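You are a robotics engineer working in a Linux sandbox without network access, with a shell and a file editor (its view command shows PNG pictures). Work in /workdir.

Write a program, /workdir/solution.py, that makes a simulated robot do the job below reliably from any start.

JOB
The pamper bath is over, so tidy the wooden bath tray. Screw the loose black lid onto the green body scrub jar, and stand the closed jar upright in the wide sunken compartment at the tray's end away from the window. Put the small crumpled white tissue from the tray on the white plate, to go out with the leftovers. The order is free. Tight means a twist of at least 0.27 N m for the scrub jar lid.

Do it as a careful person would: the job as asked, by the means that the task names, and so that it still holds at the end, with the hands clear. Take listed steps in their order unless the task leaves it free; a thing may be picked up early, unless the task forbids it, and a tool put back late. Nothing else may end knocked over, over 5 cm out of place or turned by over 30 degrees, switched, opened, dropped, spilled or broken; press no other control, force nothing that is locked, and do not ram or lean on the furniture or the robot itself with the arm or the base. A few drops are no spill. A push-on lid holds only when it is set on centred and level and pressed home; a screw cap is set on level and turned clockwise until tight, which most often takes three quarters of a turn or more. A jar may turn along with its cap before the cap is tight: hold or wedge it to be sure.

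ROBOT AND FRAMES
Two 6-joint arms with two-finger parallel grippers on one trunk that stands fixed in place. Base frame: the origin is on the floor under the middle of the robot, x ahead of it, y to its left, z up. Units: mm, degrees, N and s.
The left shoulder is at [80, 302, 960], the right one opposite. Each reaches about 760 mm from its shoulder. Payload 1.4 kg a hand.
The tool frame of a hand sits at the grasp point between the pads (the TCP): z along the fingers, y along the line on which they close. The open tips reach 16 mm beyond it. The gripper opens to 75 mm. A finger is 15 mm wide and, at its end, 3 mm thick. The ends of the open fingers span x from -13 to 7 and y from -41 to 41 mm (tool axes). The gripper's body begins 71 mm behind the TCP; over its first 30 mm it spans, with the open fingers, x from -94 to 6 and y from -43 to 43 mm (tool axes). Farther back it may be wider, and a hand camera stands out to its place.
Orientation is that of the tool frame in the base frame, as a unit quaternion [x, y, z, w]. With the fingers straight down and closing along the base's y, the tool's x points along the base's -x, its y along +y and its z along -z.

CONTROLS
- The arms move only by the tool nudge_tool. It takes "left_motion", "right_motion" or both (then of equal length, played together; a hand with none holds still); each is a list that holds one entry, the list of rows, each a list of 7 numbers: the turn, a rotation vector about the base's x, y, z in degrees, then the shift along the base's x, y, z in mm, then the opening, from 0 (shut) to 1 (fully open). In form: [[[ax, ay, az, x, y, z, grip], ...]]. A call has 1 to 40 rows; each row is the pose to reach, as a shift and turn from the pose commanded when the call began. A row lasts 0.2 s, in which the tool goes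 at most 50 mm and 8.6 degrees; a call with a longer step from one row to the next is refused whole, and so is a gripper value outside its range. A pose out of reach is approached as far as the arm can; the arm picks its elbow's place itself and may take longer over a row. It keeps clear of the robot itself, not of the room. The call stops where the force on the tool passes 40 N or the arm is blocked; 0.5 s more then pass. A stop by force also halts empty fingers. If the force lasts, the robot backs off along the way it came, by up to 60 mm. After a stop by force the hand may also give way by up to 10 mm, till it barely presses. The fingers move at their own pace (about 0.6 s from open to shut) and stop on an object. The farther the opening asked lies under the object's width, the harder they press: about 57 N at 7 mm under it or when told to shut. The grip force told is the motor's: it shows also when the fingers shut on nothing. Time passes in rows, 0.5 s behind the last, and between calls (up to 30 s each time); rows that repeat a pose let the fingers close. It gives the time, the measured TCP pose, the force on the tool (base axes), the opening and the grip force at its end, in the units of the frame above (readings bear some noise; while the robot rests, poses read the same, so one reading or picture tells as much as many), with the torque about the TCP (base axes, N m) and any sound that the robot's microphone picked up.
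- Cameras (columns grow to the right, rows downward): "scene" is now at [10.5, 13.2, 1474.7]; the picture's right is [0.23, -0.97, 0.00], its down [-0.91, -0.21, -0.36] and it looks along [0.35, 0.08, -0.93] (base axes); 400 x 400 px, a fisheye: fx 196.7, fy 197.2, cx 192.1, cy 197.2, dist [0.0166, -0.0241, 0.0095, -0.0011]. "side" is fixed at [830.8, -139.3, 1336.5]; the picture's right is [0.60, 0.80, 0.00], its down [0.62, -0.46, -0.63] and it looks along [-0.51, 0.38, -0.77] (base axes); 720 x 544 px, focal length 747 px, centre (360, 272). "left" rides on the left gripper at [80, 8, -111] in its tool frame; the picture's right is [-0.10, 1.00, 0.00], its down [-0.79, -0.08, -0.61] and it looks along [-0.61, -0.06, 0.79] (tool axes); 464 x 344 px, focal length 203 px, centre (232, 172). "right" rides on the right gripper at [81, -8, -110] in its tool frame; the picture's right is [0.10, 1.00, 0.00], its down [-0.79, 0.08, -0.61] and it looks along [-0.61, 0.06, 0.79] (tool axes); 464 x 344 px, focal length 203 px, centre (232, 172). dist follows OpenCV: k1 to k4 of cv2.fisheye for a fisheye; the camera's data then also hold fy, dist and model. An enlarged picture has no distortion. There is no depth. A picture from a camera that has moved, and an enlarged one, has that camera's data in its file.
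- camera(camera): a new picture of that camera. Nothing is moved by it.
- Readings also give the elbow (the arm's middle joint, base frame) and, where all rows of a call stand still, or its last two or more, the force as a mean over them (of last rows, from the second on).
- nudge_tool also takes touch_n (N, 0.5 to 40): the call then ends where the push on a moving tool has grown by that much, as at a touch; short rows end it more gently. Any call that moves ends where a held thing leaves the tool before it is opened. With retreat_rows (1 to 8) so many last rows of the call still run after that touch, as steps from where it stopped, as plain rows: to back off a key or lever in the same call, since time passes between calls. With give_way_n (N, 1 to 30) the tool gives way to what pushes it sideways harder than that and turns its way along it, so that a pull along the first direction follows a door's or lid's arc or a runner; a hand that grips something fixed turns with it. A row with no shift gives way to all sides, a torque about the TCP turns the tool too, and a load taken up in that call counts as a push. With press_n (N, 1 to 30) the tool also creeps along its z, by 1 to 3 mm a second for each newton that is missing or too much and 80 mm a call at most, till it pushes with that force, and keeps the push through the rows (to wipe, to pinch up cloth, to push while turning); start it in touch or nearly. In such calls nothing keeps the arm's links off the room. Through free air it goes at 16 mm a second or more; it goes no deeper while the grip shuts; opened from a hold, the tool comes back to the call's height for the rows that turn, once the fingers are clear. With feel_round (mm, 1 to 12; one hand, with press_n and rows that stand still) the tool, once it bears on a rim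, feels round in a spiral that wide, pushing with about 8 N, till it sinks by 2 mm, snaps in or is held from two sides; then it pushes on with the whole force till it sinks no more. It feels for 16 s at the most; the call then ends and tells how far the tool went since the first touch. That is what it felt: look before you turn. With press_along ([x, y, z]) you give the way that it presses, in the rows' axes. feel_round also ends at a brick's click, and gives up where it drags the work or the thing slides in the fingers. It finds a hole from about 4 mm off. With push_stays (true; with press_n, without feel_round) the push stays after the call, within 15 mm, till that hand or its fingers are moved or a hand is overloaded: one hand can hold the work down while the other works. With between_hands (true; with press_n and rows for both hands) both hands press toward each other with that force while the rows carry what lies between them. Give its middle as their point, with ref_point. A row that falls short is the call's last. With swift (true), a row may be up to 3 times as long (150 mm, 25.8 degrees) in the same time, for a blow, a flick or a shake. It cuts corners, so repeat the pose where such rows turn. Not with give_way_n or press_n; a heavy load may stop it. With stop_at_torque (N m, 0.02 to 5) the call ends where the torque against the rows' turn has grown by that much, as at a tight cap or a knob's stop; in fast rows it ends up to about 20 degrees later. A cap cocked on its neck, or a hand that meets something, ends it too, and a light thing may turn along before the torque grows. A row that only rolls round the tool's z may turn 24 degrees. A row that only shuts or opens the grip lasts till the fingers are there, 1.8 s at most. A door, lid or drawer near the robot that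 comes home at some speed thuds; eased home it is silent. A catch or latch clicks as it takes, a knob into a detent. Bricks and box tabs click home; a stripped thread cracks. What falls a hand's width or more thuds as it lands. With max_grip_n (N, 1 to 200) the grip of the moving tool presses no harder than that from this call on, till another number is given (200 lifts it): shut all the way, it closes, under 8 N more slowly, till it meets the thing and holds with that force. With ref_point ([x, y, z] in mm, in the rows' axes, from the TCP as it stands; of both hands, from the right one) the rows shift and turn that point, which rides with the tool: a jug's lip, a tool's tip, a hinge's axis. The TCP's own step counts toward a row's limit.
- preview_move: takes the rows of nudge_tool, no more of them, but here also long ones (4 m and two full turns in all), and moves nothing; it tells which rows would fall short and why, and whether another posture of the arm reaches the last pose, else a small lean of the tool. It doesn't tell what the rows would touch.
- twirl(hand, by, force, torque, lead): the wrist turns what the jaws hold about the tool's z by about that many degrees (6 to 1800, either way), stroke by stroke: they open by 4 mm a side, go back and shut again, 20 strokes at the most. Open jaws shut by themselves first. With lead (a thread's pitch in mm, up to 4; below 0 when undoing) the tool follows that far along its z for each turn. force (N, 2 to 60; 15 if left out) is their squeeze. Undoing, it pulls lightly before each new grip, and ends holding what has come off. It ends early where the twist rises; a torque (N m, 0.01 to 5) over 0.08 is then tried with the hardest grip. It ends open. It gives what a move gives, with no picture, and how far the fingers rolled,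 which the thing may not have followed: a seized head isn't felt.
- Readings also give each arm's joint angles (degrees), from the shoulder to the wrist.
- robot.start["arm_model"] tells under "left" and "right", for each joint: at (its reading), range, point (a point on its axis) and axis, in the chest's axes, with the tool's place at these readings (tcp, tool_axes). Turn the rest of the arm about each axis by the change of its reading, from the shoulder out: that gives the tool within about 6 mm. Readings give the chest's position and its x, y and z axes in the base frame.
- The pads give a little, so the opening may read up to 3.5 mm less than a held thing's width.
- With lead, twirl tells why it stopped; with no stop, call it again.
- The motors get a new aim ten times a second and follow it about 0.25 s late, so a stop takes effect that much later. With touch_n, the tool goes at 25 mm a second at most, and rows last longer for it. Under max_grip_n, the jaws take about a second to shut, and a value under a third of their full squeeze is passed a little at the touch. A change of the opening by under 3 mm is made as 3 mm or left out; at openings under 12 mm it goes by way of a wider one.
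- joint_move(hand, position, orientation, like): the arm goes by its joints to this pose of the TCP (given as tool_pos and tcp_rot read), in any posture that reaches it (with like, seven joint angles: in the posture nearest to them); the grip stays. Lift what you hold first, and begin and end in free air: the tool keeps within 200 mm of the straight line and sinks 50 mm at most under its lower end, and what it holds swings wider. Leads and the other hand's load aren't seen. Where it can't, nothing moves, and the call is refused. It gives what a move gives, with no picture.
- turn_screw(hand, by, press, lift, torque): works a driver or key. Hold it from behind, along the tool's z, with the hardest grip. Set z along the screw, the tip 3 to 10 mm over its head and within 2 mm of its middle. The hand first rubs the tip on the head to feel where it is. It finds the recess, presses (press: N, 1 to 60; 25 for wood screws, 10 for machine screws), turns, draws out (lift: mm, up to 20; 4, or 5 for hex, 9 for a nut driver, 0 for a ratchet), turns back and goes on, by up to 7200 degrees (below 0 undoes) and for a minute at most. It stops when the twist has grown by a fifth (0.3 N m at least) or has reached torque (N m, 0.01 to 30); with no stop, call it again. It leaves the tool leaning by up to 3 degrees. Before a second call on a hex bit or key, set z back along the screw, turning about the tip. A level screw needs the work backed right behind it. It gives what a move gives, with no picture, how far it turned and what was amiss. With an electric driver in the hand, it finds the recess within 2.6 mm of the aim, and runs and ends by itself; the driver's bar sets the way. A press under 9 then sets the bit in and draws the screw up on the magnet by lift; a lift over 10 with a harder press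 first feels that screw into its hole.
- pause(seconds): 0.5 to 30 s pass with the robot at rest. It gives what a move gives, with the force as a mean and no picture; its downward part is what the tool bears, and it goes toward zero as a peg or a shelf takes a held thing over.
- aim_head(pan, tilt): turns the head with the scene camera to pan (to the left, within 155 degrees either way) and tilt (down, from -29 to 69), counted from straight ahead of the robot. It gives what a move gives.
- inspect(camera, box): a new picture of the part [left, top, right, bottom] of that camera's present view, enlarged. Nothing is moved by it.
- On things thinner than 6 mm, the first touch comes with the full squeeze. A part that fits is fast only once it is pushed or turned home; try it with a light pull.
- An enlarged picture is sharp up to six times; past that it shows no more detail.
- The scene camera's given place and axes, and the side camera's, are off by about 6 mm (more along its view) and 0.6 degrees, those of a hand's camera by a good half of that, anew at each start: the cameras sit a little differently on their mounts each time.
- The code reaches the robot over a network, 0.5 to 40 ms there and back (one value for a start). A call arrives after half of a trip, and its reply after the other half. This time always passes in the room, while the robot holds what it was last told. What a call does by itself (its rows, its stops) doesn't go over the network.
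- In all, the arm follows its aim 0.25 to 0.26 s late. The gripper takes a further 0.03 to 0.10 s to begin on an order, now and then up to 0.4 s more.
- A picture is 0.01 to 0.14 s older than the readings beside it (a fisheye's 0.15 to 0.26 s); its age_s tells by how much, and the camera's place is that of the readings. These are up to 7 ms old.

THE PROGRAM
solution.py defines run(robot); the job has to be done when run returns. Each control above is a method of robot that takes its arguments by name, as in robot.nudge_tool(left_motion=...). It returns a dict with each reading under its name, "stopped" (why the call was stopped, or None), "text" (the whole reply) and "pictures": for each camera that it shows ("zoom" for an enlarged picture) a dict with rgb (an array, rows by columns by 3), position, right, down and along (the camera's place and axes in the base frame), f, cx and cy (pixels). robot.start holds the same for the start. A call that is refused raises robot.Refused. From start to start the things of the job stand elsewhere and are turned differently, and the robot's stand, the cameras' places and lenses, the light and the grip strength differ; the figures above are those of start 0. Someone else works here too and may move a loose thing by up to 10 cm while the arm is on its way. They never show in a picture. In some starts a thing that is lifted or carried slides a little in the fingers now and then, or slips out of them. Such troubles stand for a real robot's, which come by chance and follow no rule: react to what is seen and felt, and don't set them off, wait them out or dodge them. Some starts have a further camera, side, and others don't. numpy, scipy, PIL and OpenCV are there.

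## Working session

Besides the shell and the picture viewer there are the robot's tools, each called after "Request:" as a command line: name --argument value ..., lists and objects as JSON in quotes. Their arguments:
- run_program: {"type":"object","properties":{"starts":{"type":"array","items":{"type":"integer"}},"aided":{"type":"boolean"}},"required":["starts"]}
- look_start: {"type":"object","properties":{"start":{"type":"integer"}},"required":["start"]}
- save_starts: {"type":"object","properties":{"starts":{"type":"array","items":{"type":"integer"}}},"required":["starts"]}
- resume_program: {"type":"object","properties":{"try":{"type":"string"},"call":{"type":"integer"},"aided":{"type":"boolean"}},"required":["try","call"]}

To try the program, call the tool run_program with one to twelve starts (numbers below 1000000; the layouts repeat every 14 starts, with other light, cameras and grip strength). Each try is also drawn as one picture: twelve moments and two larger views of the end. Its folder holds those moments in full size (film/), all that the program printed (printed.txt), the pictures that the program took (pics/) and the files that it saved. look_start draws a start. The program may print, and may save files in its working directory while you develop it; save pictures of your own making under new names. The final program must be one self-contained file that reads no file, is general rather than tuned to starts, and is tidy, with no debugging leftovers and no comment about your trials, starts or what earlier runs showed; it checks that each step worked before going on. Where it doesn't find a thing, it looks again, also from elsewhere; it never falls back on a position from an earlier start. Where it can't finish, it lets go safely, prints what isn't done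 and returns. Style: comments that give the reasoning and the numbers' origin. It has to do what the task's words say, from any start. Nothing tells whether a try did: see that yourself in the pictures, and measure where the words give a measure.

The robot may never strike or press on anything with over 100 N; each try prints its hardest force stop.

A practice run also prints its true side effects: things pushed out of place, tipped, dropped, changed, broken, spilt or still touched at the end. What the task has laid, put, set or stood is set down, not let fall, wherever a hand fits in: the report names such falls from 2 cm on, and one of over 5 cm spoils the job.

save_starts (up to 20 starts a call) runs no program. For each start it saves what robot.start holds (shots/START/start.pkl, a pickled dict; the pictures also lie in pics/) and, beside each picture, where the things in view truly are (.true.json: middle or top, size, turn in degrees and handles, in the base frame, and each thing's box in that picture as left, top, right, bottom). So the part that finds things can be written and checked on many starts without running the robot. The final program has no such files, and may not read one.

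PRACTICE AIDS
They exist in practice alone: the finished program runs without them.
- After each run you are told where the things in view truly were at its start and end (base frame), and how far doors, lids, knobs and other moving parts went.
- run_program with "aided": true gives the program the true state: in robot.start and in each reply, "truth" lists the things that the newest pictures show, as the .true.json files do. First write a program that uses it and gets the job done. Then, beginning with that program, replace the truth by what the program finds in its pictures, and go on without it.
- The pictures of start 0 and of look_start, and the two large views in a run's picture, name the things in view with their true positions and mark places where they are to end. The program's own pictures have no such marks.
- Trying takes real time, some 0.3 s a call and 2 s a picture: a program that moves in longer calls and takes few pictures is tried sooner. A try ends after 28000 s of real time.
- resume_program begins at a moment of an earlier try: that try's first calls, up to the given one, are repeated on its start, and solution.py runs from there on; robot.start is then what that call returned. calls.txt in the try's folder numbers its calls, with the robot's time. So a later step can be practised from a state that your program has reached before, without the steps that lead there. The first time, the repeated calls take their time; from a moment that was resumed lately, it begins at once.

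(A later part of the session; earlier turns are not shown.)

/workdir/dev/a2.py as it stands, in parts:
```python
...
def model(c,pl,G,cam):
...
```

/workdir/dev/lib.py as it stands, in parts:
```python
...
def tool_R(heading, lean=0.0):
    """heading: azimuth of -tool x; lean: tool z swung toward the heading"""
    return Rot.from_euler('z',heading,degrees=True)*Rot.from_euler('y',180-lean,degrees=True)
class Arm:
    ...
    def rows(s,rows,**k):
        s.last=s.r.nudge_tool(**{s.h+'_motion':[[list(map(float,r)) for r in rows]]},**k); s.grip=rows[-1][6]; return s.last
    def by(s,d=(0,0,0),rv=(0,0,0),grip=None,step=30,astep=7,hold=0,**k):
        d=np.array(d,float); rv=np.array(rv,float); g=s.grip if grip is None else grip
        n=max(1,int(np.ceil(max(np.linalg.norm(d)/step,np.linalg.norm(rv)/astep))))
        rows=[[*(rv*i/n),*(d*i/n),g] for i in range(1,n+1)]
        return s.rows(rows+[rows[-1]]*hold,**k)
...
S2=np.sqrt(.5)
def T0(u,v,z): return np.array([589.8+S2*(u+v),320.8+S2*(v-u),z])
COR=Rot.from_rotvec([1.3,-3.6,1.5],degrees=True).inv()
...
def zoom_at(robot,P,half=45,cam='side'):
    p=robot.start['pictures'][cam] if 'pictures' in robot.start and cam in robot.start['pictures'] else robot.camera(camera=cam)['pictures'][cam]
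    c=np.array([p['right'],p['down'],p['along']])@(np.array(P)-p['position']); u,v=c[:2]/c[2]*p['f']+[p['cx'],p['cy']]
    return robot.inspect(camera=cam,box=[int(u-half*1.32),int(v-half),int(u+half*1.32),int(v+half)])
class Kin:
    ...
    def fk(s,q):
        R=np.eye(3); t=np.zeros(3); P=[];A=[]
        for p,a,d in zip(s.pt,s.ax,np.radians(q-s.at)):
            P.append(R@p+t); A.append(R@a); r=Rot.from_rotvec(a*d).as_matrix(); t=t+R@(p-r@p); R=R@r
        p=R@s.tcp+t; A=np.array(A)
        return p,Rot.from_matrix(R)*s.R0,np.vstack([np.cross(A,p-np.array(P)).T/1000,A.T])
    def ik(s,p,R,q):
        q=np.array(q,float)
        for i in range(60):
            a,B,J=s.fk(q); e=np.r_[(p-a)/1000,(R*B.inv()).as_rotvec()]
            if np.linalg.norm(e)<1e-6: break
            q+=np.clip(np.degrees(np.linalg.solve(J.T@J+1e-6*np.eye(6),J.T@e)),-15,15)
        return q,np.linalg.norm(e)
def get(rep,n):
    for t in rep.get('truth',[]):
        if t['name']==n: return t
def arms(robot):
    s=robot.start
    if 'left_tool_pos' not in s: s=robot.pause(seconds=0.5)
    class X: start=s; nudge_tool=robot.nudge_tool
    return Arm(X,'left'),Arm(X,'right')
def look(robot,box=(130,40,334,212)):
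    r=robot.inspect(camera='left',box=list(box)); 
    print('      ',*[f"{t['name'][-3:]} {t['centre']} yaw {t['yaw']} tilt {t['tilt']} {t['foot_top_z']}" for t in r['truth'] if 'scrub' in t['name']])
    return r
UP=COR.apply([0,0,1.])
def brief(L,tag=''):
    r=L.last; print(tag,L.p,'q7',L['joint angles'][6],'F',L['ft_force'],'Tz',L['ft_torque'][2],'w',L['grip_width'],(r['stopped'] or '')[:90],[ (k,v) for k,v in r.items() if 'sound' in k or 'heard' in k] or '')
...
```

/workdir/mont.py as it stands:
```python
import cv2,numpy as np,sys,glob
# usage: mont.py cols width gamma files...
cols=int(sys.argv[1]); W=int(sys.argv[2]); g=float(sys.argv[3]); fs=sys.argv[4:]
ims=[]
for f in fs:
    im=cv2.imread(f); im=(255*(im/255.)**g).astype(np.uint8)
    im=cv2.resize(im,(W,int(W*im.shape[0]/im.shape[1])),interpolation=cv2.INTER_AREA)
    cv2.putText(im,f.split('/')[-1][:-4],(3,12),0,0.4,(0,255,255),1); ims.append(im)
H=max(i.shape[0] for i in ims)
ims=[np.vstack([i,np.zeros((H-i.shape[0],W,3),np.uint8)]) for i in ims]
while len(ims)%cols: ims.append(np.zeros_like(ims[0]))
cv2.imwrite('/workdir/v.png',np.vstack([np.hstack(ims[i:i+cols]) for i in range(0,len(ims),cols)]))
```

Request:
resume_program --try "011_start0" --call 72 --aided true

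```text
start 0: the program ran to its end; ended at 95 s after 37 calls; force stops 1, the hardest at 44 N; side effects: scrub jar tipped; lime slice was pushed out of place; orange slice was pushed out of place; scrub jar/cap is still touched; scrub jar is still touched; picture: runs/012_start0/film.png
truly, at the start (base frame, mm): body scrub jar middle [399.0, 214.0, 629.0], turned -152.0 degrees; bath tray's end compartment top [368.0, 99.0, 570.0], turned -45.0 degrees; crumpled tissue middle [594.0, 436.0, 604.0], turned -15.0 degrees; snack plate middle [573.0, 273.0, 598.0], turned -45.0 degrees; scrub jar lid middle [481.0, 141.0, 595.0], turned -45.0 degrees; crumpled wrapper middle [560.0, 399.0, 599.0], turned -35.0 degrees; orange slice middle [651.0, 404.0, 733.0], turned -52.0 degrees; wine glass middle [662.0, 416.0, 697.0], turned -45.0 degrees; lime slice middle [662.0, 416.0, 721.0], turned -50.0 degrees; cheese slice middle [606.0, 235.0, 606.0], turned -33.0 degrees; chocolate bar middle [621.0, 306.0, 604.0], turned -56.0 degrees; cheese slice middle [605.0, 236.0, 602.0], turned -38.0 degrees; bath tray middle [590.0, 321.0, 580.0], turned -45.0 degrees
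truly, at the end (base frame, mm): body scrub jar middle [418.0, 55.0, 621.0], turned 7.0 degrees; bath tray's end compartment top [372.0, 102.0, 570.0], turned -45.0 degrees; crumpled tissue middle [599.0, 439.0, 604.0], turned -15.0 degrees; snack plate middle [578.0, 277.0, 598.0], turned -45.0 degrees; scrub jar lid middle [443.0, 42.0, 647.0], turned 75.0 degrees; cheese slice middle [611.0, 240.0, 606.0], turned -34.0 degrees; cheese slice middle [610.0, 240.0, 601.0], turned -39.0 degrees; chocolate bar middle [626.0, 309.0, 604.0], turned -56.0 degrees; bath tray middle [594.0, 324.0, 580.0], turned -45.0 degrees; crumpled wrapper middle [564.0, 401.0, 599.0], turned -35.0 degrees; make-up cloth middle [784.0, 236.0, 647.0], its own corners [[746.0, 192.0, 595.0], [829.0, 274.0, 601.0], [820.0, 274.0, 592.0], [733.0, 197.0, 596.0]], 12% lying open; wire book rest middle [785.0, 271.0, 667.0], turned to -0.0 degrees (shut 0.0, open 35.0); lime slice middle [662.0, 418.0, 729.0], turned -38.0 degrees; wine glass middle [666.0, 418.0, 697.0], turned -45.0 degrees; orange slice middle [681.0, 421.0, 739.0], turned -57.0 degrees
truly, parts that move: wire book rest turns from 0 (shut) to 35 (open) degrees: -0 at the start, -0 to -0 on the way, -0 at the end
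     jar [325.0, 137.0, 621.0] yaw -167.0 tilt 27 [562.0, 680.0] lid [309.0, 143.0, 654.0] yaw -145.0 tilt 27 [624.0, 685.0]
shut [302.  110.7 654.3] q7 98.6 F [-9.5 -8.9 15.3] Tz 0.13 w 16.6  
       jar [331.0, 142.0, 616.0] yaw -121.0 tilt 70 [556.0, 677.0] lid [295.0, 140.0, 630.0] yaw -79.0 tilt 70 [582.0, 677.0]
press [288.4 108.1 653.7] q7 99.0 F [ 0.3 -2.1 -1.4] Tz 0.01 w 14.6 stopped in row 6 (left hand): the force on the tool passed its limit at 44 N (the readings 
turn [285.7 122.2 642.6] q7 80.9 F [-7.2  4.6 23.2] Tz 0.25 w 13.8  
       jar [340.0, 139.0, 612.0] yaw -164.0 tilt 78 [561.0, 664.0] lid [308.0, 158.0, 621.0] yaw -119.0 tilt 78 [579.0, 662.0]
turn [290.3 138.7 643.8] q7 63.2 F [-4.1  6.7 25.3] Tz 0.47 w 13.8  
       jar [349.0, 141.0, 614.0] yaw 167.0 tilt 75 [562.0, 666.0] lid [324.0, 168.0, 624.0] yaw -137.0 tilt 75 [583.0, 664.0]
turn [303.8 145.2 643. ] q7 44.9 F [-2.6  8.6 25.5] Tz 0.43 w 13.6  
       jar [361.0, 129.0, 615.0] yaw 141.0 tilt 74 [563.0, 666.0] lid [347.0, 163.0, 625.0] yaw -157.0 tilt 73 [586.0, 665.0]
turn [322.6 138.2 640. ] q7 27.5 F [-2.5  9.4 25.9] Tz 0.62 w 13.6  
       jar [373.0, 105.0, 614.0] yaw 121.0 tilt 74 [563.0, 665.0] lid [370.0, 142.0, 625.0] yaw -175.0 tilt 74 [586.0, 663.0]
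turn [345.2 139.7 639.7] q7 7.7 F [ 3.5 11.5 25.3] Tz 0.41 w 13.6  
       jar [384.0, 94.0, 616.0] yaw 96.0 tilt 71 [564.0, 668.0] lid [393.0, 129.0, 628.0] yaw 165.0 tilt 71 [589.0, 666.0]
turn [366.9 132.9 640.3] q7 -11.7 F [ 3.2 14.3 26.2] Tz 0.25 w 13.6  
       jar [390.0, 79.0, 617.0] yaw 71.0 tilt 68 [564.0, 670.0] lid [410.0, 108.0, 632.0] yaw 145.0 tilt 68 [593.0, 670.0]
turn [381.4 125.4 641.7] q7 -26.6 F [ 4.3 11.2 25.5] Tz 0.75 w 13.6  
       jar [392.0, 69.0, 619.0] yaw 53.0 tilt 64 [564.0, 673.0] lid [418.0, 92.0, 636.0] yaw 131.0 tilt 64 [597.0, 674.0]
turn [407.3 117.8 645.3] q7 -46.8 F [ 6.6 12.5 24. ] Tz 0.59 w 13.6  
       jar [405.0, 64.0, 620.0] yaw 34.0 tilt 57 [564.0, 677.0] lid [435.0, 76.0, 641.0] yaw 113.0 tilt 56 [606.0, 677.0]
turn [429.6 101.2 650.8] q7 -67.9 F [ 7.8 11.  24.2] Tz 0.16 w 13.6  
       jar [416.0, 54.0, 623.0] yaw 18.0 tilt 51 [564.0, 683.0] lid [446.0, 54.0, 648.0] yaw 94.0 tilt 51 [612.0, 684.0]
turn [447.9  83.  659.6] q7 -89.5 F [-3.1  3.1  5.4] Tz 0.04 w 13.4 stopped in row 6 (left hand): the arm was blocked (hand on something outside); the command 
       jar [418.0, 55.0, 621.0] yaw 7.0 tilt 48 [558.0, 685.0] lid [443.0, 42.0, 647.0] yaw 75.0 tilt 48 [607.0, 687.0]
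```

```bash
cd /workdir; head -8 runs/012_start0/printed.txt | cut -c1-200; python3 mont.py 4 348 0.5 $(ls runs/012_start*/pics/*zoom.png | head -5| tail -4)
```

```text
       jar [336.0, 125.0, 612.0] yaw -172.0 tilt 2 [570.0, 654.0] lid [336.0, 126.0, 650.0] yaw -148.0 tilt 2 [641.0, 658.0]
       jar [331.0, 123.0, 615.0] yaw -173.0 tilt 8 [568.0, 661.0] lid [326.0, 121.0, 652.0] yaw -148.0 tilt 8 [639.0, 665.0]
       jar [325.0, 137.0, 621.0] yaw -167.0 tilt 27 [562.0, 680.0] lid [309.0, 143.0, 654.0] yaw -145.0 tilt 27 [624.0, 685.0]
shut [302.  110.7 654.3] q7 98.6 F [-9.5 -8.9 15.3] Tz 0.13 w 16.6  
       jar [331.0, 142.0, 616.0] yaw -121.0 tilt 70 [556.0, 677.0] lid [295.0, 140.0, 630.0] yaw -79.0 tilt 70 [582.0, 677.0]
press [288.4 108.1 653.7] q7 99.0 F [ 0.3 -2.1 -1.4] Tz 0.01 w 14.6 stopped in row 6 (left hand): the force on the tool passed its limit at 44 N (the readings 
turn [285.7 122.2 642.6] q7 80.9 F [-7.2  4.6 23.2] Tz 0.25 w 13.8  
       jar [340.0, 139.0, 612.0] yaw -164.0 tilt 78 [561.0, 664.0] lid [308.0, 158.0, 621.0] yaw -119.0 tilt 78 [579.0, 662.0]
```

View /workdir/v.png

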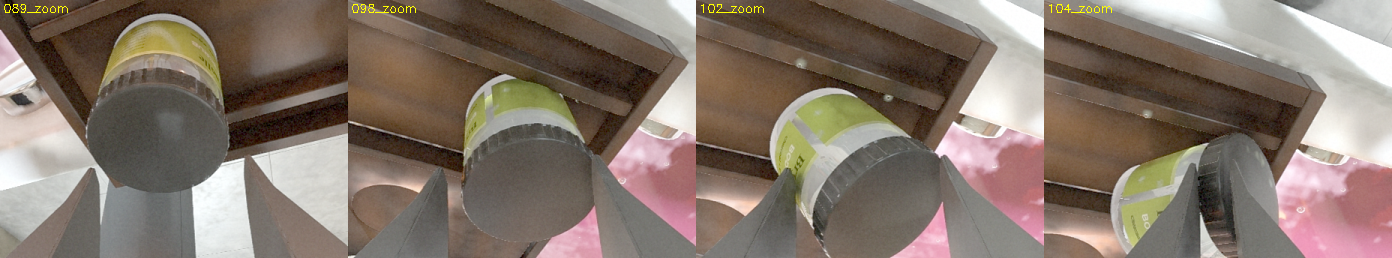

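```bash
cd /workdir
cat > dev/e8.py <<'E'
def run(robot):
    L,Rr=arms(robot)
    L.by([0,0,26],hold=2,step=5); brief(L,'lift'); look(robot)
    L.by(rv=UP*215); brief(L,'back'); r=look(robot)
    d=T0(-20,-313,0)-get(r,'body scrub jar')['centre']; d[2]=0; L.by(d); brief(L,'mid'); look(robot)
    L.by([0,0,-30],step=5,hold=3); brief(L,'press'); look(robot)
    for i in range(10):
        L.by(rv=-UP*20,astep=5,press_n=25,press_along=[0,0,-1],hold=2); brief(L,'turn'); r=look(robot)
E
./mk e8
```

```text
(no output)
```

Request:
resume_program --try "011_start0" --call 72 --aided true

```text
start 0: the program ran to its end; ended at 86 s after 28 calls; force stops 0; side effects: scrub jar/cap is still touched; picture: runs/013_start0/film.png
truly, at the start (base frame, mm): body scrub jar middle [399.0, 214.0, 629.0], turned -152.0 degrees; bath tray's end compartment top [368.0, 99.0, 570.0], turned -45.0 degrees; crumpled tissue middle [594.0, 436.0, 604.0], turned -15.0 degrees; snack plate middle [573.0, 273.0, 598.0], turned -45.0 degrees; scrub jar lid middle [481.0, 141.0, 595.0], turned -45.0 degrees; crumpled wrapper middle [560.0, 399.0, 599.0], turned -35.0 degrees; orange slice middle [651.0, 404.0, 733.0], turned -52.0 degrees; wine glass middle [662.0, 416.0, 697.0], turned -45.0 degrees; lime slice middle [662.0, 416.0, 721.0], turned -50.0 degrees; cheese slice middle [606.0, 235.0, 606.0], turned -33.0 degrees; chocolate bar middle [621.0, 306.0, 604.0], turned -56.0 degrees; cheese slice middle [605.0, 236.0, 602.0], turned -38.0 degrees; bath tray middle [590.0, 321.0, 580.0], turned -45.0 degrees
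truly, at the end (base frame, mm): body scrub jar middle [363.0, 95.0, 611.0], turned -45.0 degrees; bath tray's end compartment top [368.0, 99.0, 570.0], turned -45.0 degrees; crumpled tissue middle [594.0, 436.0, 604.0], turned -15.0 degrees; snack plate middle [573.0, 273.0, 598.0], turned -45.0 degrees; scrub jar lid middle [363.0, 96.0, 648.0], turned -128.0 degrees; cheese slice middle [606.0, 236.0, 606.0], turned -34.0 degrees; cheese slice middle [604.0, 236.0, 602.0], turned -39.0 degrees; chocolate bar middle [621.0, 306.0, 604.0], turned -56.0 degrees; bath tray middle [590.0, 321.0, 580.0], turned -45.0 degrees; crumpled wrapper middle [560.0, 399.0, 599.0], turned -35.0 degrees; orange slice middle [651.0, 404.0, 733.0], turned -52.0 degrees; make-up cloth middle [779.0, 233.0, 647.0], its own corners [[742.0, 191.0, 594.0], [825.0, 272.0, 603.0], [813.0, 270.0, 591.0], [727.0, 193.0, 597.0]], 12% lying open; wine glass middle [662.0, 416.0, 697.0], turned -45.0 degrees; lime slice middle [662.0, 416.0, 721.0], turned -50.0 degrees
truly, parts that move: wire book rest turns from 0 (shut) to 35 (open) degrees: -0 at the start, -0 to -0 on the way, -0 at the end
1 [642.0, 658.0]
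back [337.9 123.6 664.5] q7 94.0 F [ 2.8 -0.6 -5.2] Tz -0.04 w 73.4  
       jar [339.0, 121.0, 612.0] yaw 29.0 tilt 2 [570.0, 655.0] lid [340.0, 121.0, 650.0] yaw 68.0 tilt 2 [642.0, 659.0]
mid [357.8 112.1 669.8] q7 94.0 F [-3.6  2.1 -0.1] Tz -0.01 w 73.4  
       jar [361.0, 108.0, 618.0] yaw 29.0 tilt 2 [576.0, 661.0] lid [361.0, 109.0, 656.0] yaw 68.0 tilt 2 [648.0, 665.0]
press [355.3 112.7 663. ] q7 93.9 F [-6.9  3.5 17.4] Tz 0.12 w 73.4  
       jar [356.0, 110.0, 612.0] yaw 29.0 tilt 1 [570.0, 654.0] lid [357.0, 110.0, 650.0] yaw 68.0 tilt 2 [641.0, 658.0]
turn [356.3 112.1 662.8] q7 73.7 F [-7.5  2.7 22.3] Tz 0.1 w 73.4  
       jar [357.0, 109.0, 612.0] yaw 29.0 tilt 2 [569.0, 655.0] lid [358.0, 109.0, 650.0] yaw 48.0 tilt 2 [641.0, 658.0]
turn [356.7 112.3 662.5] q7 53.8 F [-3.6  1.9 23.2] Tz 0.06 w 73.4  
       jar [357.0, 110.0, 612.0] yaw 29.0 tilt 2 [569.0, 655.0] lid [359.0, 109.0, 649.0] yaw 28.0 tilt 2 [641.0, 658.0]
turn [356.5 112.7 662.3] q7 34.6 F [-6.   3.5 22.7] Tz 0.08 w 73.4  
       jar [358.0, 110.0, 612.0] yaw 28.0 tilt 2 [569.0, 654.0] lid [359.0, 109.0, 649.0] yaw 9.0 tilt 2 [641.0, 658.0]
turn [356.1 113.5 661.6] q7 15.8 F [-6.6  4.2 24.9] Tz 0.06 w 73.4  
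       jar [357.0, 110.0, 611.0] yaw 28.0 tilt 1 [570.0, 653.0] lid [358.0, 110.0, 648.0] yaw -11.0 tilt 1 [641.0, 656.0]
turn [356.3 114.6 660.7] q7 -2.9 F [-4.6  3.3 23.7] Tz 0.03 w 73.4  
       jar [357.0, 110.0, 611.0] yaw 27.0 tilt 0 [570.0, 652.0] lid [357.0, 110.0, 648.0] yaw -30.0 tilt 0 [641.0, 655.0]
turn [357.3 115.3 660.1] q7 -20.8 F [-6.5  4.5 23.6] Tz 0.11 w 73.4  
       jar [358.0, 112.0, 611.0] yaw 24.0 tilt 0 [570.0, 652.0] lid [358.0, 112.0, 648.0] yaw -49.0 tilt 0 [641.0, 655.0]
turn [363.1 113.7 659.8] q7 -39.5 F [-3.5  3.1 23.4] Tz 0.24 w 73.4  
       jar [364.0, 110.0, 611.0] yaw 10.0 tilt 0 [570.0, 652.0] lid [364.0, 110.0, 648.0] yaw -68.0 tilt 0 [641.0, 655.0]
turn [367.3 107.5 659.5] q7 -59.0 F [-3.8  2.1 23.4] Tz 0.24 w 73.4  
       jar [368.0, 104.0, 611.0] yaw -10.0 tilt 0 [570.0, 652.0] lid [368.0, 104.0, 648.0] yaw -88.0 tilt 0 [641.0, 655.0]
turn [366.5 102.4 659.6] q7 -79.2 F [-3.6  1.  22.3] Tz 0.19 w 73.4  
       jar [366.0, 98.0, 611.0] yaw -31.0 tilt 0 [570.0, 652.0] lid [366.0, 98.0, 648.0] yaw -108.0 tilt 0 [640.0, 655.0]
turn [364.3 100.5 659.7] q7 -99.2 F [-3.2 -0.8 23.6] Tz 0.31 w 73.4  
       jar [363.0, 95.0, 611.0] yaw -45.0 tilt 0 [570.0, 652.0] lid [363.0, 96.0, 648.0] yaw -128.0 tilt 0 [640.0, 655.0]
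```

```bash
cd /workdir
cat > dev/arm2.py <<'E'
STIFF=np.radians([80,80,80,10,10,10.]); PLAY=np.array([0.25,0.7,0.5,0.4,0.15,0.4])
class Arm2:
    def __init__(s,robot,hand,model,state):
        s.robot=robot; s.h=hand; s.K=Kin(model[hand]); s.last=state; s.grip=1.0 if s['grip_force']<10 else 0.0
        s.bias=np.zeros(6); s.cmd=s.q; s.log=[]
    def __getitem__(s,k): return np.array(s.last[s.h+'_'+k])
    @property
    def p(s): return s['tool_pos']
    @property
    def R(s): return Rot.from_quat(s['tcp_rot'])
    @property
    def q(s): return s.K.ik(s.p,s.R,s['joint angles'][Kin.J])[0]
    def send(s,qs,grip=None,free=True,**k):
        s.grip=s.grip if grip is None else grip
        p0,R0,_=s.K.fk(s.cmd); rows=[]
        for q in qs:
            p,R,_=s.K.fk(q); rows.append([*map(float,(R*R0.inv()).as_rotvec(degrees=True)),*map(float,p-p0),s.grip])
        s.last=s.robot.nudge_tool(**{s.h+'_motion':[rows]},**k)
        if s.last['stopped']: s.cmd=s.q+s.bias; print('STOP',s.last['stopped'])
        else:
            s.cmd=qs[-1]
            if free:
                lag=s.cmd-s.q-s.bias; s.bias+=lag-np.clip(lag,-PLAY,PLAY)
    def path(s,poses,force=None,free=True,hold=0,**k):
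        q=s.q; q0=q; lag=s.cmd-q-s.bias; u=np.clip(lag,-PLAY,PLAY); load0=lag-u; qs=[]
        for i,(p,R) in enumerate(poses):
            qn,e=s.K.ik(p,R,q); u=np.clip(u+(qn-q)*8,-PLAY,PLAY); q=qn
            load=np.zeros(6) if force is None else s.K.fk(q)[2][:3].T@force/STIFF
            w=min(1,(i+1)/min(len(poses),4))
            qs.append(q+s.bias+u+load*w+load0*(1-w))
        s.send(qs+[qs[-1]]*hold,free=free and force is None,**k)
        s.log.append((q-q0,s.q-q,s.cmd-s.q,force))
    def to(s,p,R=None,step=25,astep=6,n=1,**k):
        R=s.R if R is None else R; p=np.array(p,float); d=p-s.p; rv=(R*s.R.inv()).as_rotvec(degrees=True)
        n=max(n,int(np.ceil(max(np.linalg.norm(d)/step,np.linalg.norm(rv)/astep))))
        s.path([(s.p+d*i/n,Rot.from_rotvec(rv*i/n,degrees=True)*s.R) for i in range(1,n+1)],**k)
        return np.linalg.norm(s.p-p)
    def settle(s,p,R=None,tol=0.8,tries=4,**k):
        R=s.R if R is None else R; es=[]
        for i in range(tries):
            es.append(round(float(s.to(p,R,**k)),1))
            if es[-1]<tol: break
        print('   settle',es,end=' ')
    def jaws(s,g,**k): s.send([s.cmd],grip=g,free=False,**k)
    def turn(s,c,ang,astep=5.5,**k):
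        n=int(np.ceil(abs(ang)/astep)); rs=[Rot.from_rotvec(UP*ang*i/n,degrees=True) for i in range(1,n+1)]
        s.path([(c+r.apply(s.p-c),r*s.R) for r in rs],**k)
E
cat > mk <<'E'
#!/bin/bash
cd /workdir; cat dev/lib.py dev/arm2.py dev/$1.py > solution.py
E
cat > dev/e9.py <<'E'
def run(robot):
    m=robot.start['arm_model']; L=Arm2(robot,'left',m,robot.start); Rr=Arm2(robot,'right',m,robot.start)
    Rr.to([260,-120,860])
    sh=np.array([-2,1,0]); R=COR*tool_R(-45); fw=np.array([S2,-S2,0])
    jar=np.array([399,214,673.])-fw*3
    L.to(jar+[0,0,60]-sh,R); L.settle(jar+[0,0,22]-sh,R); L.settle(jar-sh,R,step=8)
    L.jaws(0); L.settle(L.p+[0,0,20],step=8); r=look(robot)
    goal=T0(-10,-313,0); d=goal-get(r,'body scrub jar')['centre']; d[2]=0
    L.settle(L.p+d,step=15); r=look(robot)
    L.to(L.p+[0,0,-(get(r,'body scrub jar')['foot_top_z'][0]-570)-6],step=5,free=False); 
    L.jaws(1); L.to(L.p+[0,0,70]); look(robot)
    R=COR*tool_R(-45,25)
    L.to(T0(25,-204,720)-sh,R); L.settle(T0(28,-204,625)-sh,R)
    L.settle(T0(28,-204,608)-sh,R,step=6); look(robot)
    L.settle(T0(46,-204,608)-sh,R,step=4); look(robot)
    L.jaws(0); R=L.R; brief(L,'shut'); look(robot)
    L.to(L.p+[0,0,85],step=15); r=look(robot)
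    d=np.array(get(r,'body scrub jar')['centre'])-get(r,'scrub jar lid')['centre']; d[2]=0
    R=Rot.from_rotvec(UP*112,degrees=True)*R; L.to(L.p+d,R); r=look(robot)
    for z in (665,655):
        d=np.array(get(r,'body scrub jar')['centre'])-get(r,'scrub jar lid')['centre']; d[2]=z+7-get(r,'scrub jar lid')['centre'][2]
        L.settle(L.p+d,R); r=look(robot)
    c=np.array(get(r,'scrub jar lid')['centre'])-get(r,'scrub jar lid')['centre']+L.p
    L.to(L.p+[0,0,-10],R,step=3,force=[0,0,-6]); brief(L,'down'); r=look(robot)
    c=L.p+[-1,-3,0]
    for i in range(4):
        L.turn(c,-52,force=[0,0,-14]); brief(L,'turn'); r=look(robot)
    pickle.dump(L.log,open('log.pkl','wb'))
E
./mk e9
```

```text
(no output)
```

Request:
run_program --starts '[0]' --aided true

```text
start 0: the program ran to its end; ended at 58 s after 62 calls; force stops 0; side effects: scrub jar/cap is still touched; picture: runs/014_start0/film.png
truly, at the start (base frame, mm): body scrub jar middle [399.0, 214.0, 629.0], turned -152.0 degrees; bath tray's end compartment top [368.0, 99.0, 570.0], turned -45.0 degrees; crumpled tissue middle [594.0, 436.0, 604.0], turned -15.0 degrees; snack plate middle [573.0, 273.0, 598.0], turned -45.0 degrees; scrub jar lid middle [481.0, 141.0, 595.0], turned -45.0 degrees; crumpled wrapper middle [560.0, 399.0, 599.0], turned -35.0 degrees; orange slice middle [651.0, 404.0, 733.0], turned -52.0 degrees; wine glass middle [662.0, 416.0, 697.0], turned -45.0 degrees; lime slice middle [662.0, 416.0, 721.0], turned -50.0 degrees; cheese slice middle [606.0, 235.0, 606.0], turned -33.0 degrees; chocolate bar middle [621.0, 306.0, 604.0], turned -56.0 degrees; cheese slice middle [605.0, 236.0, 602.0], turned -38.0 degrees; bath tray middle [590.0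, 321.0, 580.0], turned -45.0 degrees
truly, at the end (base frame, mm): body scrub jar middle [370.0, 108.0, 612.0], turned 159.0 degrees; bath tray's end compartment top [368.0, 99.0, 570.0], turned -45.0 degrees; crumpled tissue middle [594.0, 436.0, 604.0], turned -15.0 degrees; snack plate middle [573.0, 273.0, 598.0], turned -45.0 degrees; scrub jar lid middle [370.0, 107.0, 650.0], turned -136.0 degrees; cheese slice middle [606.0, 235.0, 606.0], turned -33.0 degrees; cheese slice middle [605.0, 236.0, 602.0], turned -38.0 degrees; chocolate bar middle [621.0, 306.0, 604.0], turned -56.0 degrees; bath tray middle [590.0, 321.0, 580.0], turned -45.0 degrees; crumpled wrapper middle [560.0, 399.0, 599.0], turned -35.0 degrees; orange slice middle [651.0, 404.0, 733.0], turned -52.0 degrees; make-up cloth middle [779.0, 233.0, 647.0], its own corners [[742.0, 191.0, 594.0], [825.0, 272.0, 603.0], [813.0, 270.0, 591.0], [727.0, 193.0, 597.0]], 12% lying open; wine glass middle [662.0, 416.0, 697.0], turned -45.0 degrees; lime slice middle [662.0, 416.0, 721.0], turned -50.0 degrees; wire book rest middle [781.0, 269.0, 667.0], turned to -0.0 degrees (shut 0.0, open 35.0)
truly, parts that move: wire book rest turns from 0 (shut) to 35 (open) degrees: -0 at the start, -0 to -0 on the way, -0 at the end
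ttle [2.6, 0.7]    settle [7.6, 1.6, 0.9, 1.8]        jar [398.0, 214.0, 649.0] yaw -152.0 tilt 0 [608.0, 690.0] lid [481.0, 141.0, 595.0] yaw -45.0 tilt 0 [588.0, 602.0]
   settle [1.9, 0.9, 1.2, 1.2]        jar [360.0, 103.0, 648.0] yaw -152.0 tilt 1 [606.0, 690.0] lid [481.0, 141.0, 595.0] yaw -45.0 tilt 0 [588.0, 602.0]
       jar [363.0, 101.0, 611.0] yaw -152.0 tilt 0 [570.0, 652.0] lid [481.0, 141.0, 595.0] yaw -45.0 tilt 0 [588.0, 602.0]
   settle [1.6, 2.1, 3.6, 1.2]    settle [3.5, 3.0, 2.3, 1.9]        jar [363.0, 101.0, 611.0] yaw -152.0 tilt 0 [570.0, 652.0] lid [480.0, 140.0, 595.0] yaw -44.0 tilt 0 [588.0, 602.0]
   settle [1.5, 1.8, 0.6]        jar [363.0, 101.0, 611.0] yaw -152.0 tilt 0 [570.0, 652.0] lid [487.0, 134.0, 595.0] yaw -45.0 tilt 0 [588.0, 602.0]
shut [480.  144.6 607.7] q7 -26.0 F [ 4.5 -0.9  0.3] Tz 0.07 w 73.2  
       jar [363.0, 101.0, 611.0] yaw -152.0 tilt 0 [570.0, 652.0] lid [486.0, 134.0, 595.0] yaw -45.0 tilt 0 [588.0, 602.0]
       jar [363.0, 101.0, 611.0] yaw -152.0 tilt 0 [570.0, 652.0] lid [485.0, 135.0, 679.0] yaw -45.0 tilt 0 [672.0, 687.0]
       jar [363.0, 101.0, 611.0] yaw -152.0 tilt 0 [570.0, 652.0] lid [365.0, 116.0, 678.0] yaw 66.0 tilt 1 [670.0, 686.0]
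   settle [1.2, 1.8, 3.6, 2.7]        jar [363.0, 101.0, 611.0] yaw -152.0 tilt 0 [570.0, 652.0] lid [360.0, 100.0, 671.0] yaw 66.0 tilt 1 [663.0, 679.0]
   settle [1.7, 1.0, 1.4, 1.1]        jar [363.0, 101.0, 611.0] yaw -152.0 tilt 0 [570.0, 652.0] lid [363.0, 103.0, 661.0] yaw 66.0 tilt 1 [653.0, 669.0]
down [354.5  99.2 673. ] q7 103.6 F [-2.9  2.4 11.8] Tz -0.04 w 73.2  
       jar [363.0, 101.0, 611.0] yaw -152.0 tilt 0 [570.0, 652.0] lid [362.0, 103.0, 658.0] yaw 66.0 tilt 1 [650.0, 666.0]
turn [347.3 111.9 663.3] q7 48.3 F [ 1.1 -1.5  5.4] Tz 0.18 w 73.2  
       jar [359.0, 111.0, 612.0] yaw 180.0 tilt 2 [570.0, 654.0] lid [360.0, 110.0, 651.0] yaw 16.0 tilt 2 [643.0, 659.0]
turn [358.4 117.3 662.2] q7 -4.6 F [-4.4  3.7 19.3] Tz 0.19 w 73.2  
       jar [369.0, 109.0, 612.0] yaw 161.0 tilt 2 [569.0, 655.0] lid [369.0, 108.0, 651.0] yaw -34.0 tilt 2 [642.0, 660.0]
turn [366.7 118.1 665. ] q7 -56.8 F [-4.3  4.7 20.2] Tz 0.14 w 73.2  
       jar [369.0, 108.0, 612.0] yaw 160.0 tilt 3 [569.0, 655.0] lid [369.0, 106.0, 651.0] yaw -84.0 tilt 3 [641.0, 660.0]
turn [376.  113.1 667. ] q7 -111.4 F [-4.6  5.1 18.7] Tz 0.08 w 73.2  
       jar [370.0, 108.0, 612.0] yaw 159.0 tilt 2 [569.0, 655.0] lid [370.0, 107.0, 650.0] yaw -136.0 tilt 2 [641.0, 659.0]
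```

```bash
cd /workdir; tail -1 runs/014_start0/calls.txt; python3 - <<'E'
import pickle,numpy as np
np.set_printoptions(precision=1,suppress=True,linewidth=200,sign=' ',floatmode='fixed')
for mv,err,lag,f in pickle.load(open('runs/014_start0/log.pkl','rb'))[:34]:
    if f is None: print('mv',mv.clip(-9.9,9.9),'err',err,'lag',lag)
E
```

```text
62 58.0 s inspect
mv [ 9.9  9.9 -9.9 -9.9 -1.9 -9.9] err [ 0.2 -0.2  0.6 -0.6  0.2  0.3] lag [ 0.0  0.9 -1.1  0.2 -0.4 -0.7]
mv [-0.2  6.1 -0.8 -5.0 -0.2 -0.3] err [-0.0  0.1 -0.4  0.1  0.0 -0.4] lag [-0.2  0.9 -0.7 -0.5 -0.4 -0.4]
mv [ 0.0 -0.1  0.4 -0.1 -0.0  0.4] err [ 0.2  0.0 -0.0 -0.4  0.0  0.1] lag [-0.1  0.4 -0.1 -0.0 -0.4 -0.0]
mv [-0.2 -0.0  0.0  0.4 -0.0 -0.1] err [-0.0  0.1  0.1 -0.2 -0.3 -0.5] lag [-0.2  0.3 -0.1  0.5 -0.2 -0.2]
mv [ 0.0  3.6 -0.8 -2.8  0.3  0.5] err [ 0.1  0.2 -0.3 -0.1 -0.3 -0.2] lag [ 0.1  0.8 -0.8 -0.2  0.2  0.3]
mv [-0.1 -0.2  0.3  0.1  0.3  0.2] err [-0.0  0.1 -0.4  0.5  0.1 -0.1] lag [-0.2 -0.6  0.3 -0.0  0.1  0.4]
mv [-0.0 -3.3  0.7  2.6  0.0 -0.0] err [-0.0  0.9  0.3 -0.5 -0.1  0.1] lag [-0.2 -1.5 -0.1  1.0  0.2  0.3]
mv [ 0.0 -0.9 -0.3  0.5  0.1 -0.1] err [ 0.1  0.3 -0.3  0.3 -0.1  0.1] lag [-0.1 -1.7 -0.4  0.6  0.3 -0.3]
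mv [-0.1 -0.3  0.3 -0.3  0.1 -0.1] err [-0.1  0.2 -0.3  0.1 -0.1 -0.1] lag [-0.2 -2.0  0.5  0.1  0.4 -0.3]
mv [ 0.1 -0.2  0.3 -0.1  0.1  0.1] err [ 0.3 -0.4  0.7 -0.5  0.1  0.2] lag [-0.0 -1.5 -0.1  0.6  0.4  0.0]
mv [ 9.9  1.7 -3.7  1.4 -0.8  9.9] err [ 0.2 -0.5  0.4 -0.5 -0.0  0.0] lag [ 0.1 -0.1 -0.9  1.4  0.2  0.4]
mv [-0.2  0.5 -0.4  0.5  0.0 -0.0] err [ 0.1  0.2 -0.1  0.1  0.2  0.1] lag [-0.3 -0.3 -0.8  1.3  0.2  0.0]
mv [-0.1 -0.2  0.1 -0.1 -0.2 -0.1] err [ 0.0  0.2  0.0 -0.0  0.1  0.0] lag [-0.3 -1.7  0.0  0.8  0.0 -0.4]
mv [-0.0 -0.2 -0.0  0.0 -0.1 -0.0] err [-0.1  0.0 -0.0  0.2  0.1 -0.1] lag [-0.3 -1.7 -0.0  0.9 -0.0 -0.3]
mv [-0.0  6.9 -1.8 -5.1 -0.0 -0.0] err [ 0.0 -0.7 -0.1  0.4  0.1  0.0] lag [-0.3  0.4 -0.8  0.1 -0.1 -0.4]
mv [-0.0 -9.9  1.8  9.2 -0.0 -0.0] err [ 0.1 -1.2  0.1  1.1  0.1  0.1] lag [-0.2 -0.5 -0.0  0.3  0.1 -0.3]
mv [-9.9 -1.8  8.2 -9.9 -9.9 -9.9] err [ 0.2 -1.1 -0.3  0.8  0.6  0.2] lag [-0.5  0.8  0.4 -0.5 -0.7 -0.6]
mv [ 0.0  9.9 -4.4 -9.9 -0.6  0.0] err [-0.1  0.3 -0.5  0.3 -0.4 -0.4] lag [-0.1  0.5 -0.0 -0.8 -0.3  0.1]
mv [ 0.1 -0.3  0.5 -0.3  0.4  0.4] err [-0.0  0.1 -0.2 -0.3 -0.4 -0.2] lag [ 0.0 -0.8  0.6 -0.5  0.1  0.4]
mv [ 0.0 -0.1  0.2  0.3  0.4  0.2] err [ 0.1  0.2  0.2 -0.0  0.1  0.1] lag [-0.1 -1.0  0.4 -0.0  0.0  0.3]
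mv [-0.1 -0.2 -0.2  0.0 -0.1 -0.1] err [-0.1 -0.0 -0.1  0.1 -0.0 -0.1] lag [-0.3 -1.0 -0.3 -0.1 -0.2 -0.3]
mv [ 0.1  3.2 -1.4 -1.7  0.0  0.1] err [ 0.0 -0.2  0.3 -0.9 -0.0  0.3] lag [-0.0  0.7 -0.7  0.1 -0.2  0.1]
mv [-0.0  0.2 -0.3  0.9  0.0 -0.3] err [-0.1 -0.1 -0.1 -0.3  0.0 -0.3] lag [-0.2  0.7 -0.5  0.4 -0.2 -0.1]
mv [ 0.1  0.1  0.1  0.3 -0.0  0.3] err [-0.0 -0.0  0.4 -0.1 -0.1  0.2] lag [ 0.0  0.8 -0.0  0.5 -0.1  0.2]
mv [ 0.0  0.0 -0.4  0.1  0.1 -0.2] err [ 0.1  0.1  0.1  0.0 -0.1 -0.3] lag [-0.0  0.7 -0.8  0.5  0.2 -0.1]
mv [ 1.1  1.8 -5.3  3.0  0.5  1.4] err [-0.1  0.2 -0.6  0.6  0.0  0.0] lag [ 0.2  0.5 -0.2 -0.1  0.1  0.4]
mv [ 0.1 -0.2  0.6 -0.6 -0.0 -0.0] err [ 0.0  0.1 -0.1 -0.4 -0.1  0.1] lag [ 0.2 -0.7  0.3  0.1 -0.0  0.1]
mv [-0.0 -0.1  0.1  0.4  0.1 -0.1] err [-0.0 -0.0  0.1 -0.2 -0.1 -0.4] lag [-0.0 -0.7  0.2  0.7  0.2 -0.0]
mv [ 0.0 -9.9  5.2  9.5  0.0  0.0] err [ 0.1 -0.1  0.2  0.0  0.2  0.0] lag [-0.0 -0.6  0.1  0.7  0.1 -0.0]
mv [ 9.9 -4.9  9.6  9.9  9.9  9.9] err [-0.0  0.2 -0.3  0.4  0.4  0.2] lag [ 0.2  0.5 -0.4  0.3 -0.4  0.2]
mv [ 1.9  2.0 -2.4  0.8 -0.6  1.8] err [ 0.2  0.1 -0.4  0.4  0.2  0.3] lag [-0.0  0.6 -0.4  0.3 -0.6  0.1]
mv [-0.2 -0.1  0.4 -0.4 -0.2 -0.3] err [ 0.0  0.1 -0.3  0.0 -0.2 -0.1] lag [-0.3 -0.6  0.5 -0.1 -0.4 -0.3]
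mv [-0.0 -0.1  0.3 -0.0  0.2  0.1] err [ 0.1  0.1  0.5 -0.2 -0.1  0.2] lag [-0.4 -0.8 -0.0  0.1 -0.2  0.1]
mv [-0.1 -0.1 -0.5  0.2  0.1 -0.2] err [-0.0  0.1  0.1  0.4 -0.1  0.2] lag [-0.4 -0.8 -0.5  0.2 -0.1 -0.6]
```

```bash
cd /workdir; sed -i 's/PLAY=np.array(\[0.25,0.7,0.5,0.4,0.15,0.4\])/PLAY=np.array([0.15,0.6,0.3,0.3,0.15,0.25])/' dev/arm2.py; cat >> dev/arm2.py <<'E'
def resume(robot):
    m=pickle.load(open('/workdir/shots/0/start.pkl','rb'))['arm_model']; s=robot.pause(seconds=0.6)
    L=Arm2(robot,'left',m,s); Rr=Arm2(robot,'right',m,s)
    F=np.array(s['left_mean force']); L.cmd=L.q-L.K.fk(L.q)[2][:3].T@F/STIFF
    return L,Rr
E
cat > dev/e10.py <<'E'
def run(robot):
    L,Rr=resume(robot)
    L.settle(L.p+[0,0,7],step=3,n=4,tol=2); r=look(robot)
    lid=np.array(get(r,'scrub jar lid')['centre']); off=lid-L.p
    L.turn(lid,165); r=look(robot)
    d=T0(-10,-313,0)-get(r,'body scrub jar')['centre']; d[2]=0; L.settle(L.p+d,tol=2); r=look(robot)
    L.to(L.p+[0,0,-7],n=4,force=[0,0,-14]); brief(L,'down'); r=look(robot)
    for i in range(3):
        L.turn(np.array(get(r,'scrub jar lid')['centre']),-48,force=[0,0,-14]); brief(L,'turn'); r=look(robot)
    jar=np.array(get(r,'body scrub jar')['centre']); jar[2]=616
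    R=tool_R(45,72); fw=np.array([S2,S2,0])
    Rr.to(jar-fw*190+[0,0,150],tool_R(45,30)); Rr.to(jar-fw*120+[0,0,40],R);  Rr.settle(jar-fw*85+[0,0,8],R,tol=2); print(Rr['joint angles'])
    robot.camera(camera='right'); zoom_at(robot,jar+[-40,-40,50],110); robot.inspect(camera='scene',box=[130,130,260,260]); robot.camera(camera='left')
    rows=[[0,0,0,*map(float,fw*10*i-[0,0,i]),1] for i in range(1,9)]
    print(robot.preview_move(right_motion=[rows])['text'])
E
./mk e10
```

```text
(no output)
```

Request:
resume_program --try "014_start0" --call 62 --aided true

```text
start 0: the program crashed; ended at 85 s after 22 calls; force stops 0; side effects: scrub jar/cap is still touched; picture: runs/015_start0/film.png
truly, at the start (base frame, mm): body scrub jar middle [399.0, 214.0, 629.0], turned -152.0 degrees; bath tray's end compartment top [368.0, 99.0, 570.0], turned -45.0 degrees; crumpled tissue middle [594.0, 436.0, 604.0], turned -15.0 degrees; snack plate middle [573.0, 273.0, 598.0], turned -45.0 degrees; scrub jar lid middle [481.0, 141.0, 595.0], turned -45.0 degrees; crumpled wrapper middle [560.0, 399.0, 599.0], turned -35.0 degrees; orange slice middle [651.0, 404.0, 733.0], turned -52.0 degrees; wine glass middle [662.0, 416.0, 697.0], turned -45.0 degrees; lime slice middle [662.0, 416.0, 721.0], turned -50.0 degrees; cheese slice middle [606.0, 235.0, 606.0], turned -33.0 degrees; chocolate bar middle [621.0, 306.0, 604.0], turned -56.0 degrees; cheese slice middle [605.0, 236.0, 602.0], turned -38.0 degrees; bath tray middle [590.0, 321.0, 580.0], turned -45.0 degrees
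truly, at the end (base frame, mm): body scrub jar middle [339.0, 142.0, 621.0], turned -139.0 degrees; bath tray's end compartment top [368.0, 99.0, 570.0], turned -45.0 degrees; crumpled tissue middle [594.0, 436.0, 604.0], turned -15.0 degrees; snack plate middle [573.0, 273.0, 598.0], turned -45.0 degrees; scrub jar lid middle [353.0, 131.0, 654.0], turned -119.0 degrees; cheese slice middle [606.0, 235.0, 606.0], turned -33.0 degrees; cheese slice middle [605.0, 236.0, 602.0], turned -38.0 degrees; chocolate bar middle [621.0, 306.0, 604.0], turned -56.0 degrees; bath tray middle [590.0, 321.0, 580.0], turned -45.0 degrees; crumpled wrapper middle [560.0, 399.0, 599.0], turned -35.0 degrees; orange slice middle [651.0, 404.0, 733.0], turned -52.0 degrees; wine glass middle [662.0, 416.0, 697.0], turned -45.0 degrees; lime slice middle [662.0, 416.0, 721.0], turned -50.0 degrees; make-up cloth middle [779.0, 233.0, 647.0], its own corners [[742.0, 191.0, 594.0], [825.0, 272.0, 603.0], [813.0, 270.0, 591.0], [727.0, 193.0, 597.0]], 12% lying open; wire book rest middle [781.0, 269.0, 667.0], turned to -0.0 degrees (shut 0.0, open 35.0)
truly, parts that move: wire book rest turns from 0 (shut) to 35 (open) degrees: -0 at the start, -0 to -0 on the way, -0 at the end
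68.0, 91.0, 628.0] yaw -35.0 tilt 15 [575.0, 680.0] lid [364.0, 100.0, 664.0] yaw 29.0 tilt 15 [648.0, 681.0]
   settle [1.5]        jar [362.0, 107.0, 626.0] yaw -35.0 tilt 15 [574.0, 679.0] lid [358.0, 116.0, 663.0] yaw 29.0 tilt 15 [646.0, 680.0]
down [339.  126.6 664.9] q7 57.7 F [-3.5 -0.2 14.8] Tz 0.06 w 73.4  
       jar [354.0, 114.0, 617.0] yaw -36.0 tilt 13 [566.0, 668.0] lid [351.0, 122.0, 654.0] yaw 28.0 tilt 13 [638.0, 670.0]
turn [359.6 137.8 668.2] q7 5.2 F [-2.  -1.  10.2] Tz 0.08 w 73.4  
       jar [361.0, 118.0, 618.0] yaw -44.0 tilt 15 [567.0, 668.0] lid [367.0, 126.0, 654.0] yaw -20.0 tilt 15 [635.0, 673.0]
turn [370.7 146.6 674.7] q7 -47.7 F [-0.3 -1.7  4.3] Tz 0.05 w 73.4  
       jar [353.0, 136.0, 620.0] yaw -93.0 tilt 22 [568.0, 672.0] lid [367.0, 136.0, 655.0] yaw -70.0 tilt 22 [630.0, 680.0]
turn [365.6 135.8 675. ] q7 -90.3 F [-9.4  2.   1.1] Tz 0.23 w 73.4  
       jar [339.0, 142.0, 621.0] yaw -139.0 tilt 29 [565.0, 677.0] lid [353.0, 130.0, 654.0] yaw -120.0 tilt 29 [626.0, 682.0]
Traceback (most recent call last):
  File "solution.py", line 143, in run
    Rr.to(jar-fw*190+[0,0,150],tool_R(45,30)); Rr.to(jar-fw*120+[0,0,40],R);  Rr.settle(jar-fw*85+[0,0,8],R,tol=2); print(Rr['joint angles'])
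                                                                              ~~~~~~~~~^^^^^^^^^^^^^^^^^^^^^^^^^^^
  File "solution.py", line 120, in settle
    es.append(round(float(s.to(p,R,**k)),1))
                          ~~~~^^^^^^^^^
  File "solution.py", line 115, in to
    s.path([(s.p+d*i/n,Rot.from_rotvec(rv*i/n,degrees=True)*s.R) for i in range(1,n+1)],**k)
    ~~~~~~^^^^^^^^^^^^^^^^^^^^^^^^^^^^^^^^^^^^^^^^^^^^^^^^^^^^^^^^^^^^^^^^^^^^^^^^^^^^^^^^^^
  File "solution.py", line 110, in path
    s.send(qs+[qs[-1]]*hold,free=free and force is None,**k)
    ~~~~~~^^^^^^^^^^^^^^^^^^^^^^^^^^^^^^^^^^^^^^^^^^^^^^^^^^
  File "solution.py", line 97, in send
    s.last=s.robot.nudge_tool(**{s.h+'_motion':[rows]},**k)
           ~~~~~~~~~~~~~~~~~~^^^^^^^^^^^^^^^^^^^^^^^^^^^^^^
Refused: row 4 steps farther than a row can; nothing moved
```

```bash
cd /workdir; tail -1 runs/015_start0/calls.txt; python3 mont.py 2 600 0.5 $(ls runs/015_start*/pics/*.png | tail -4)
```

```text
83 84.8 s nudge_tool
```

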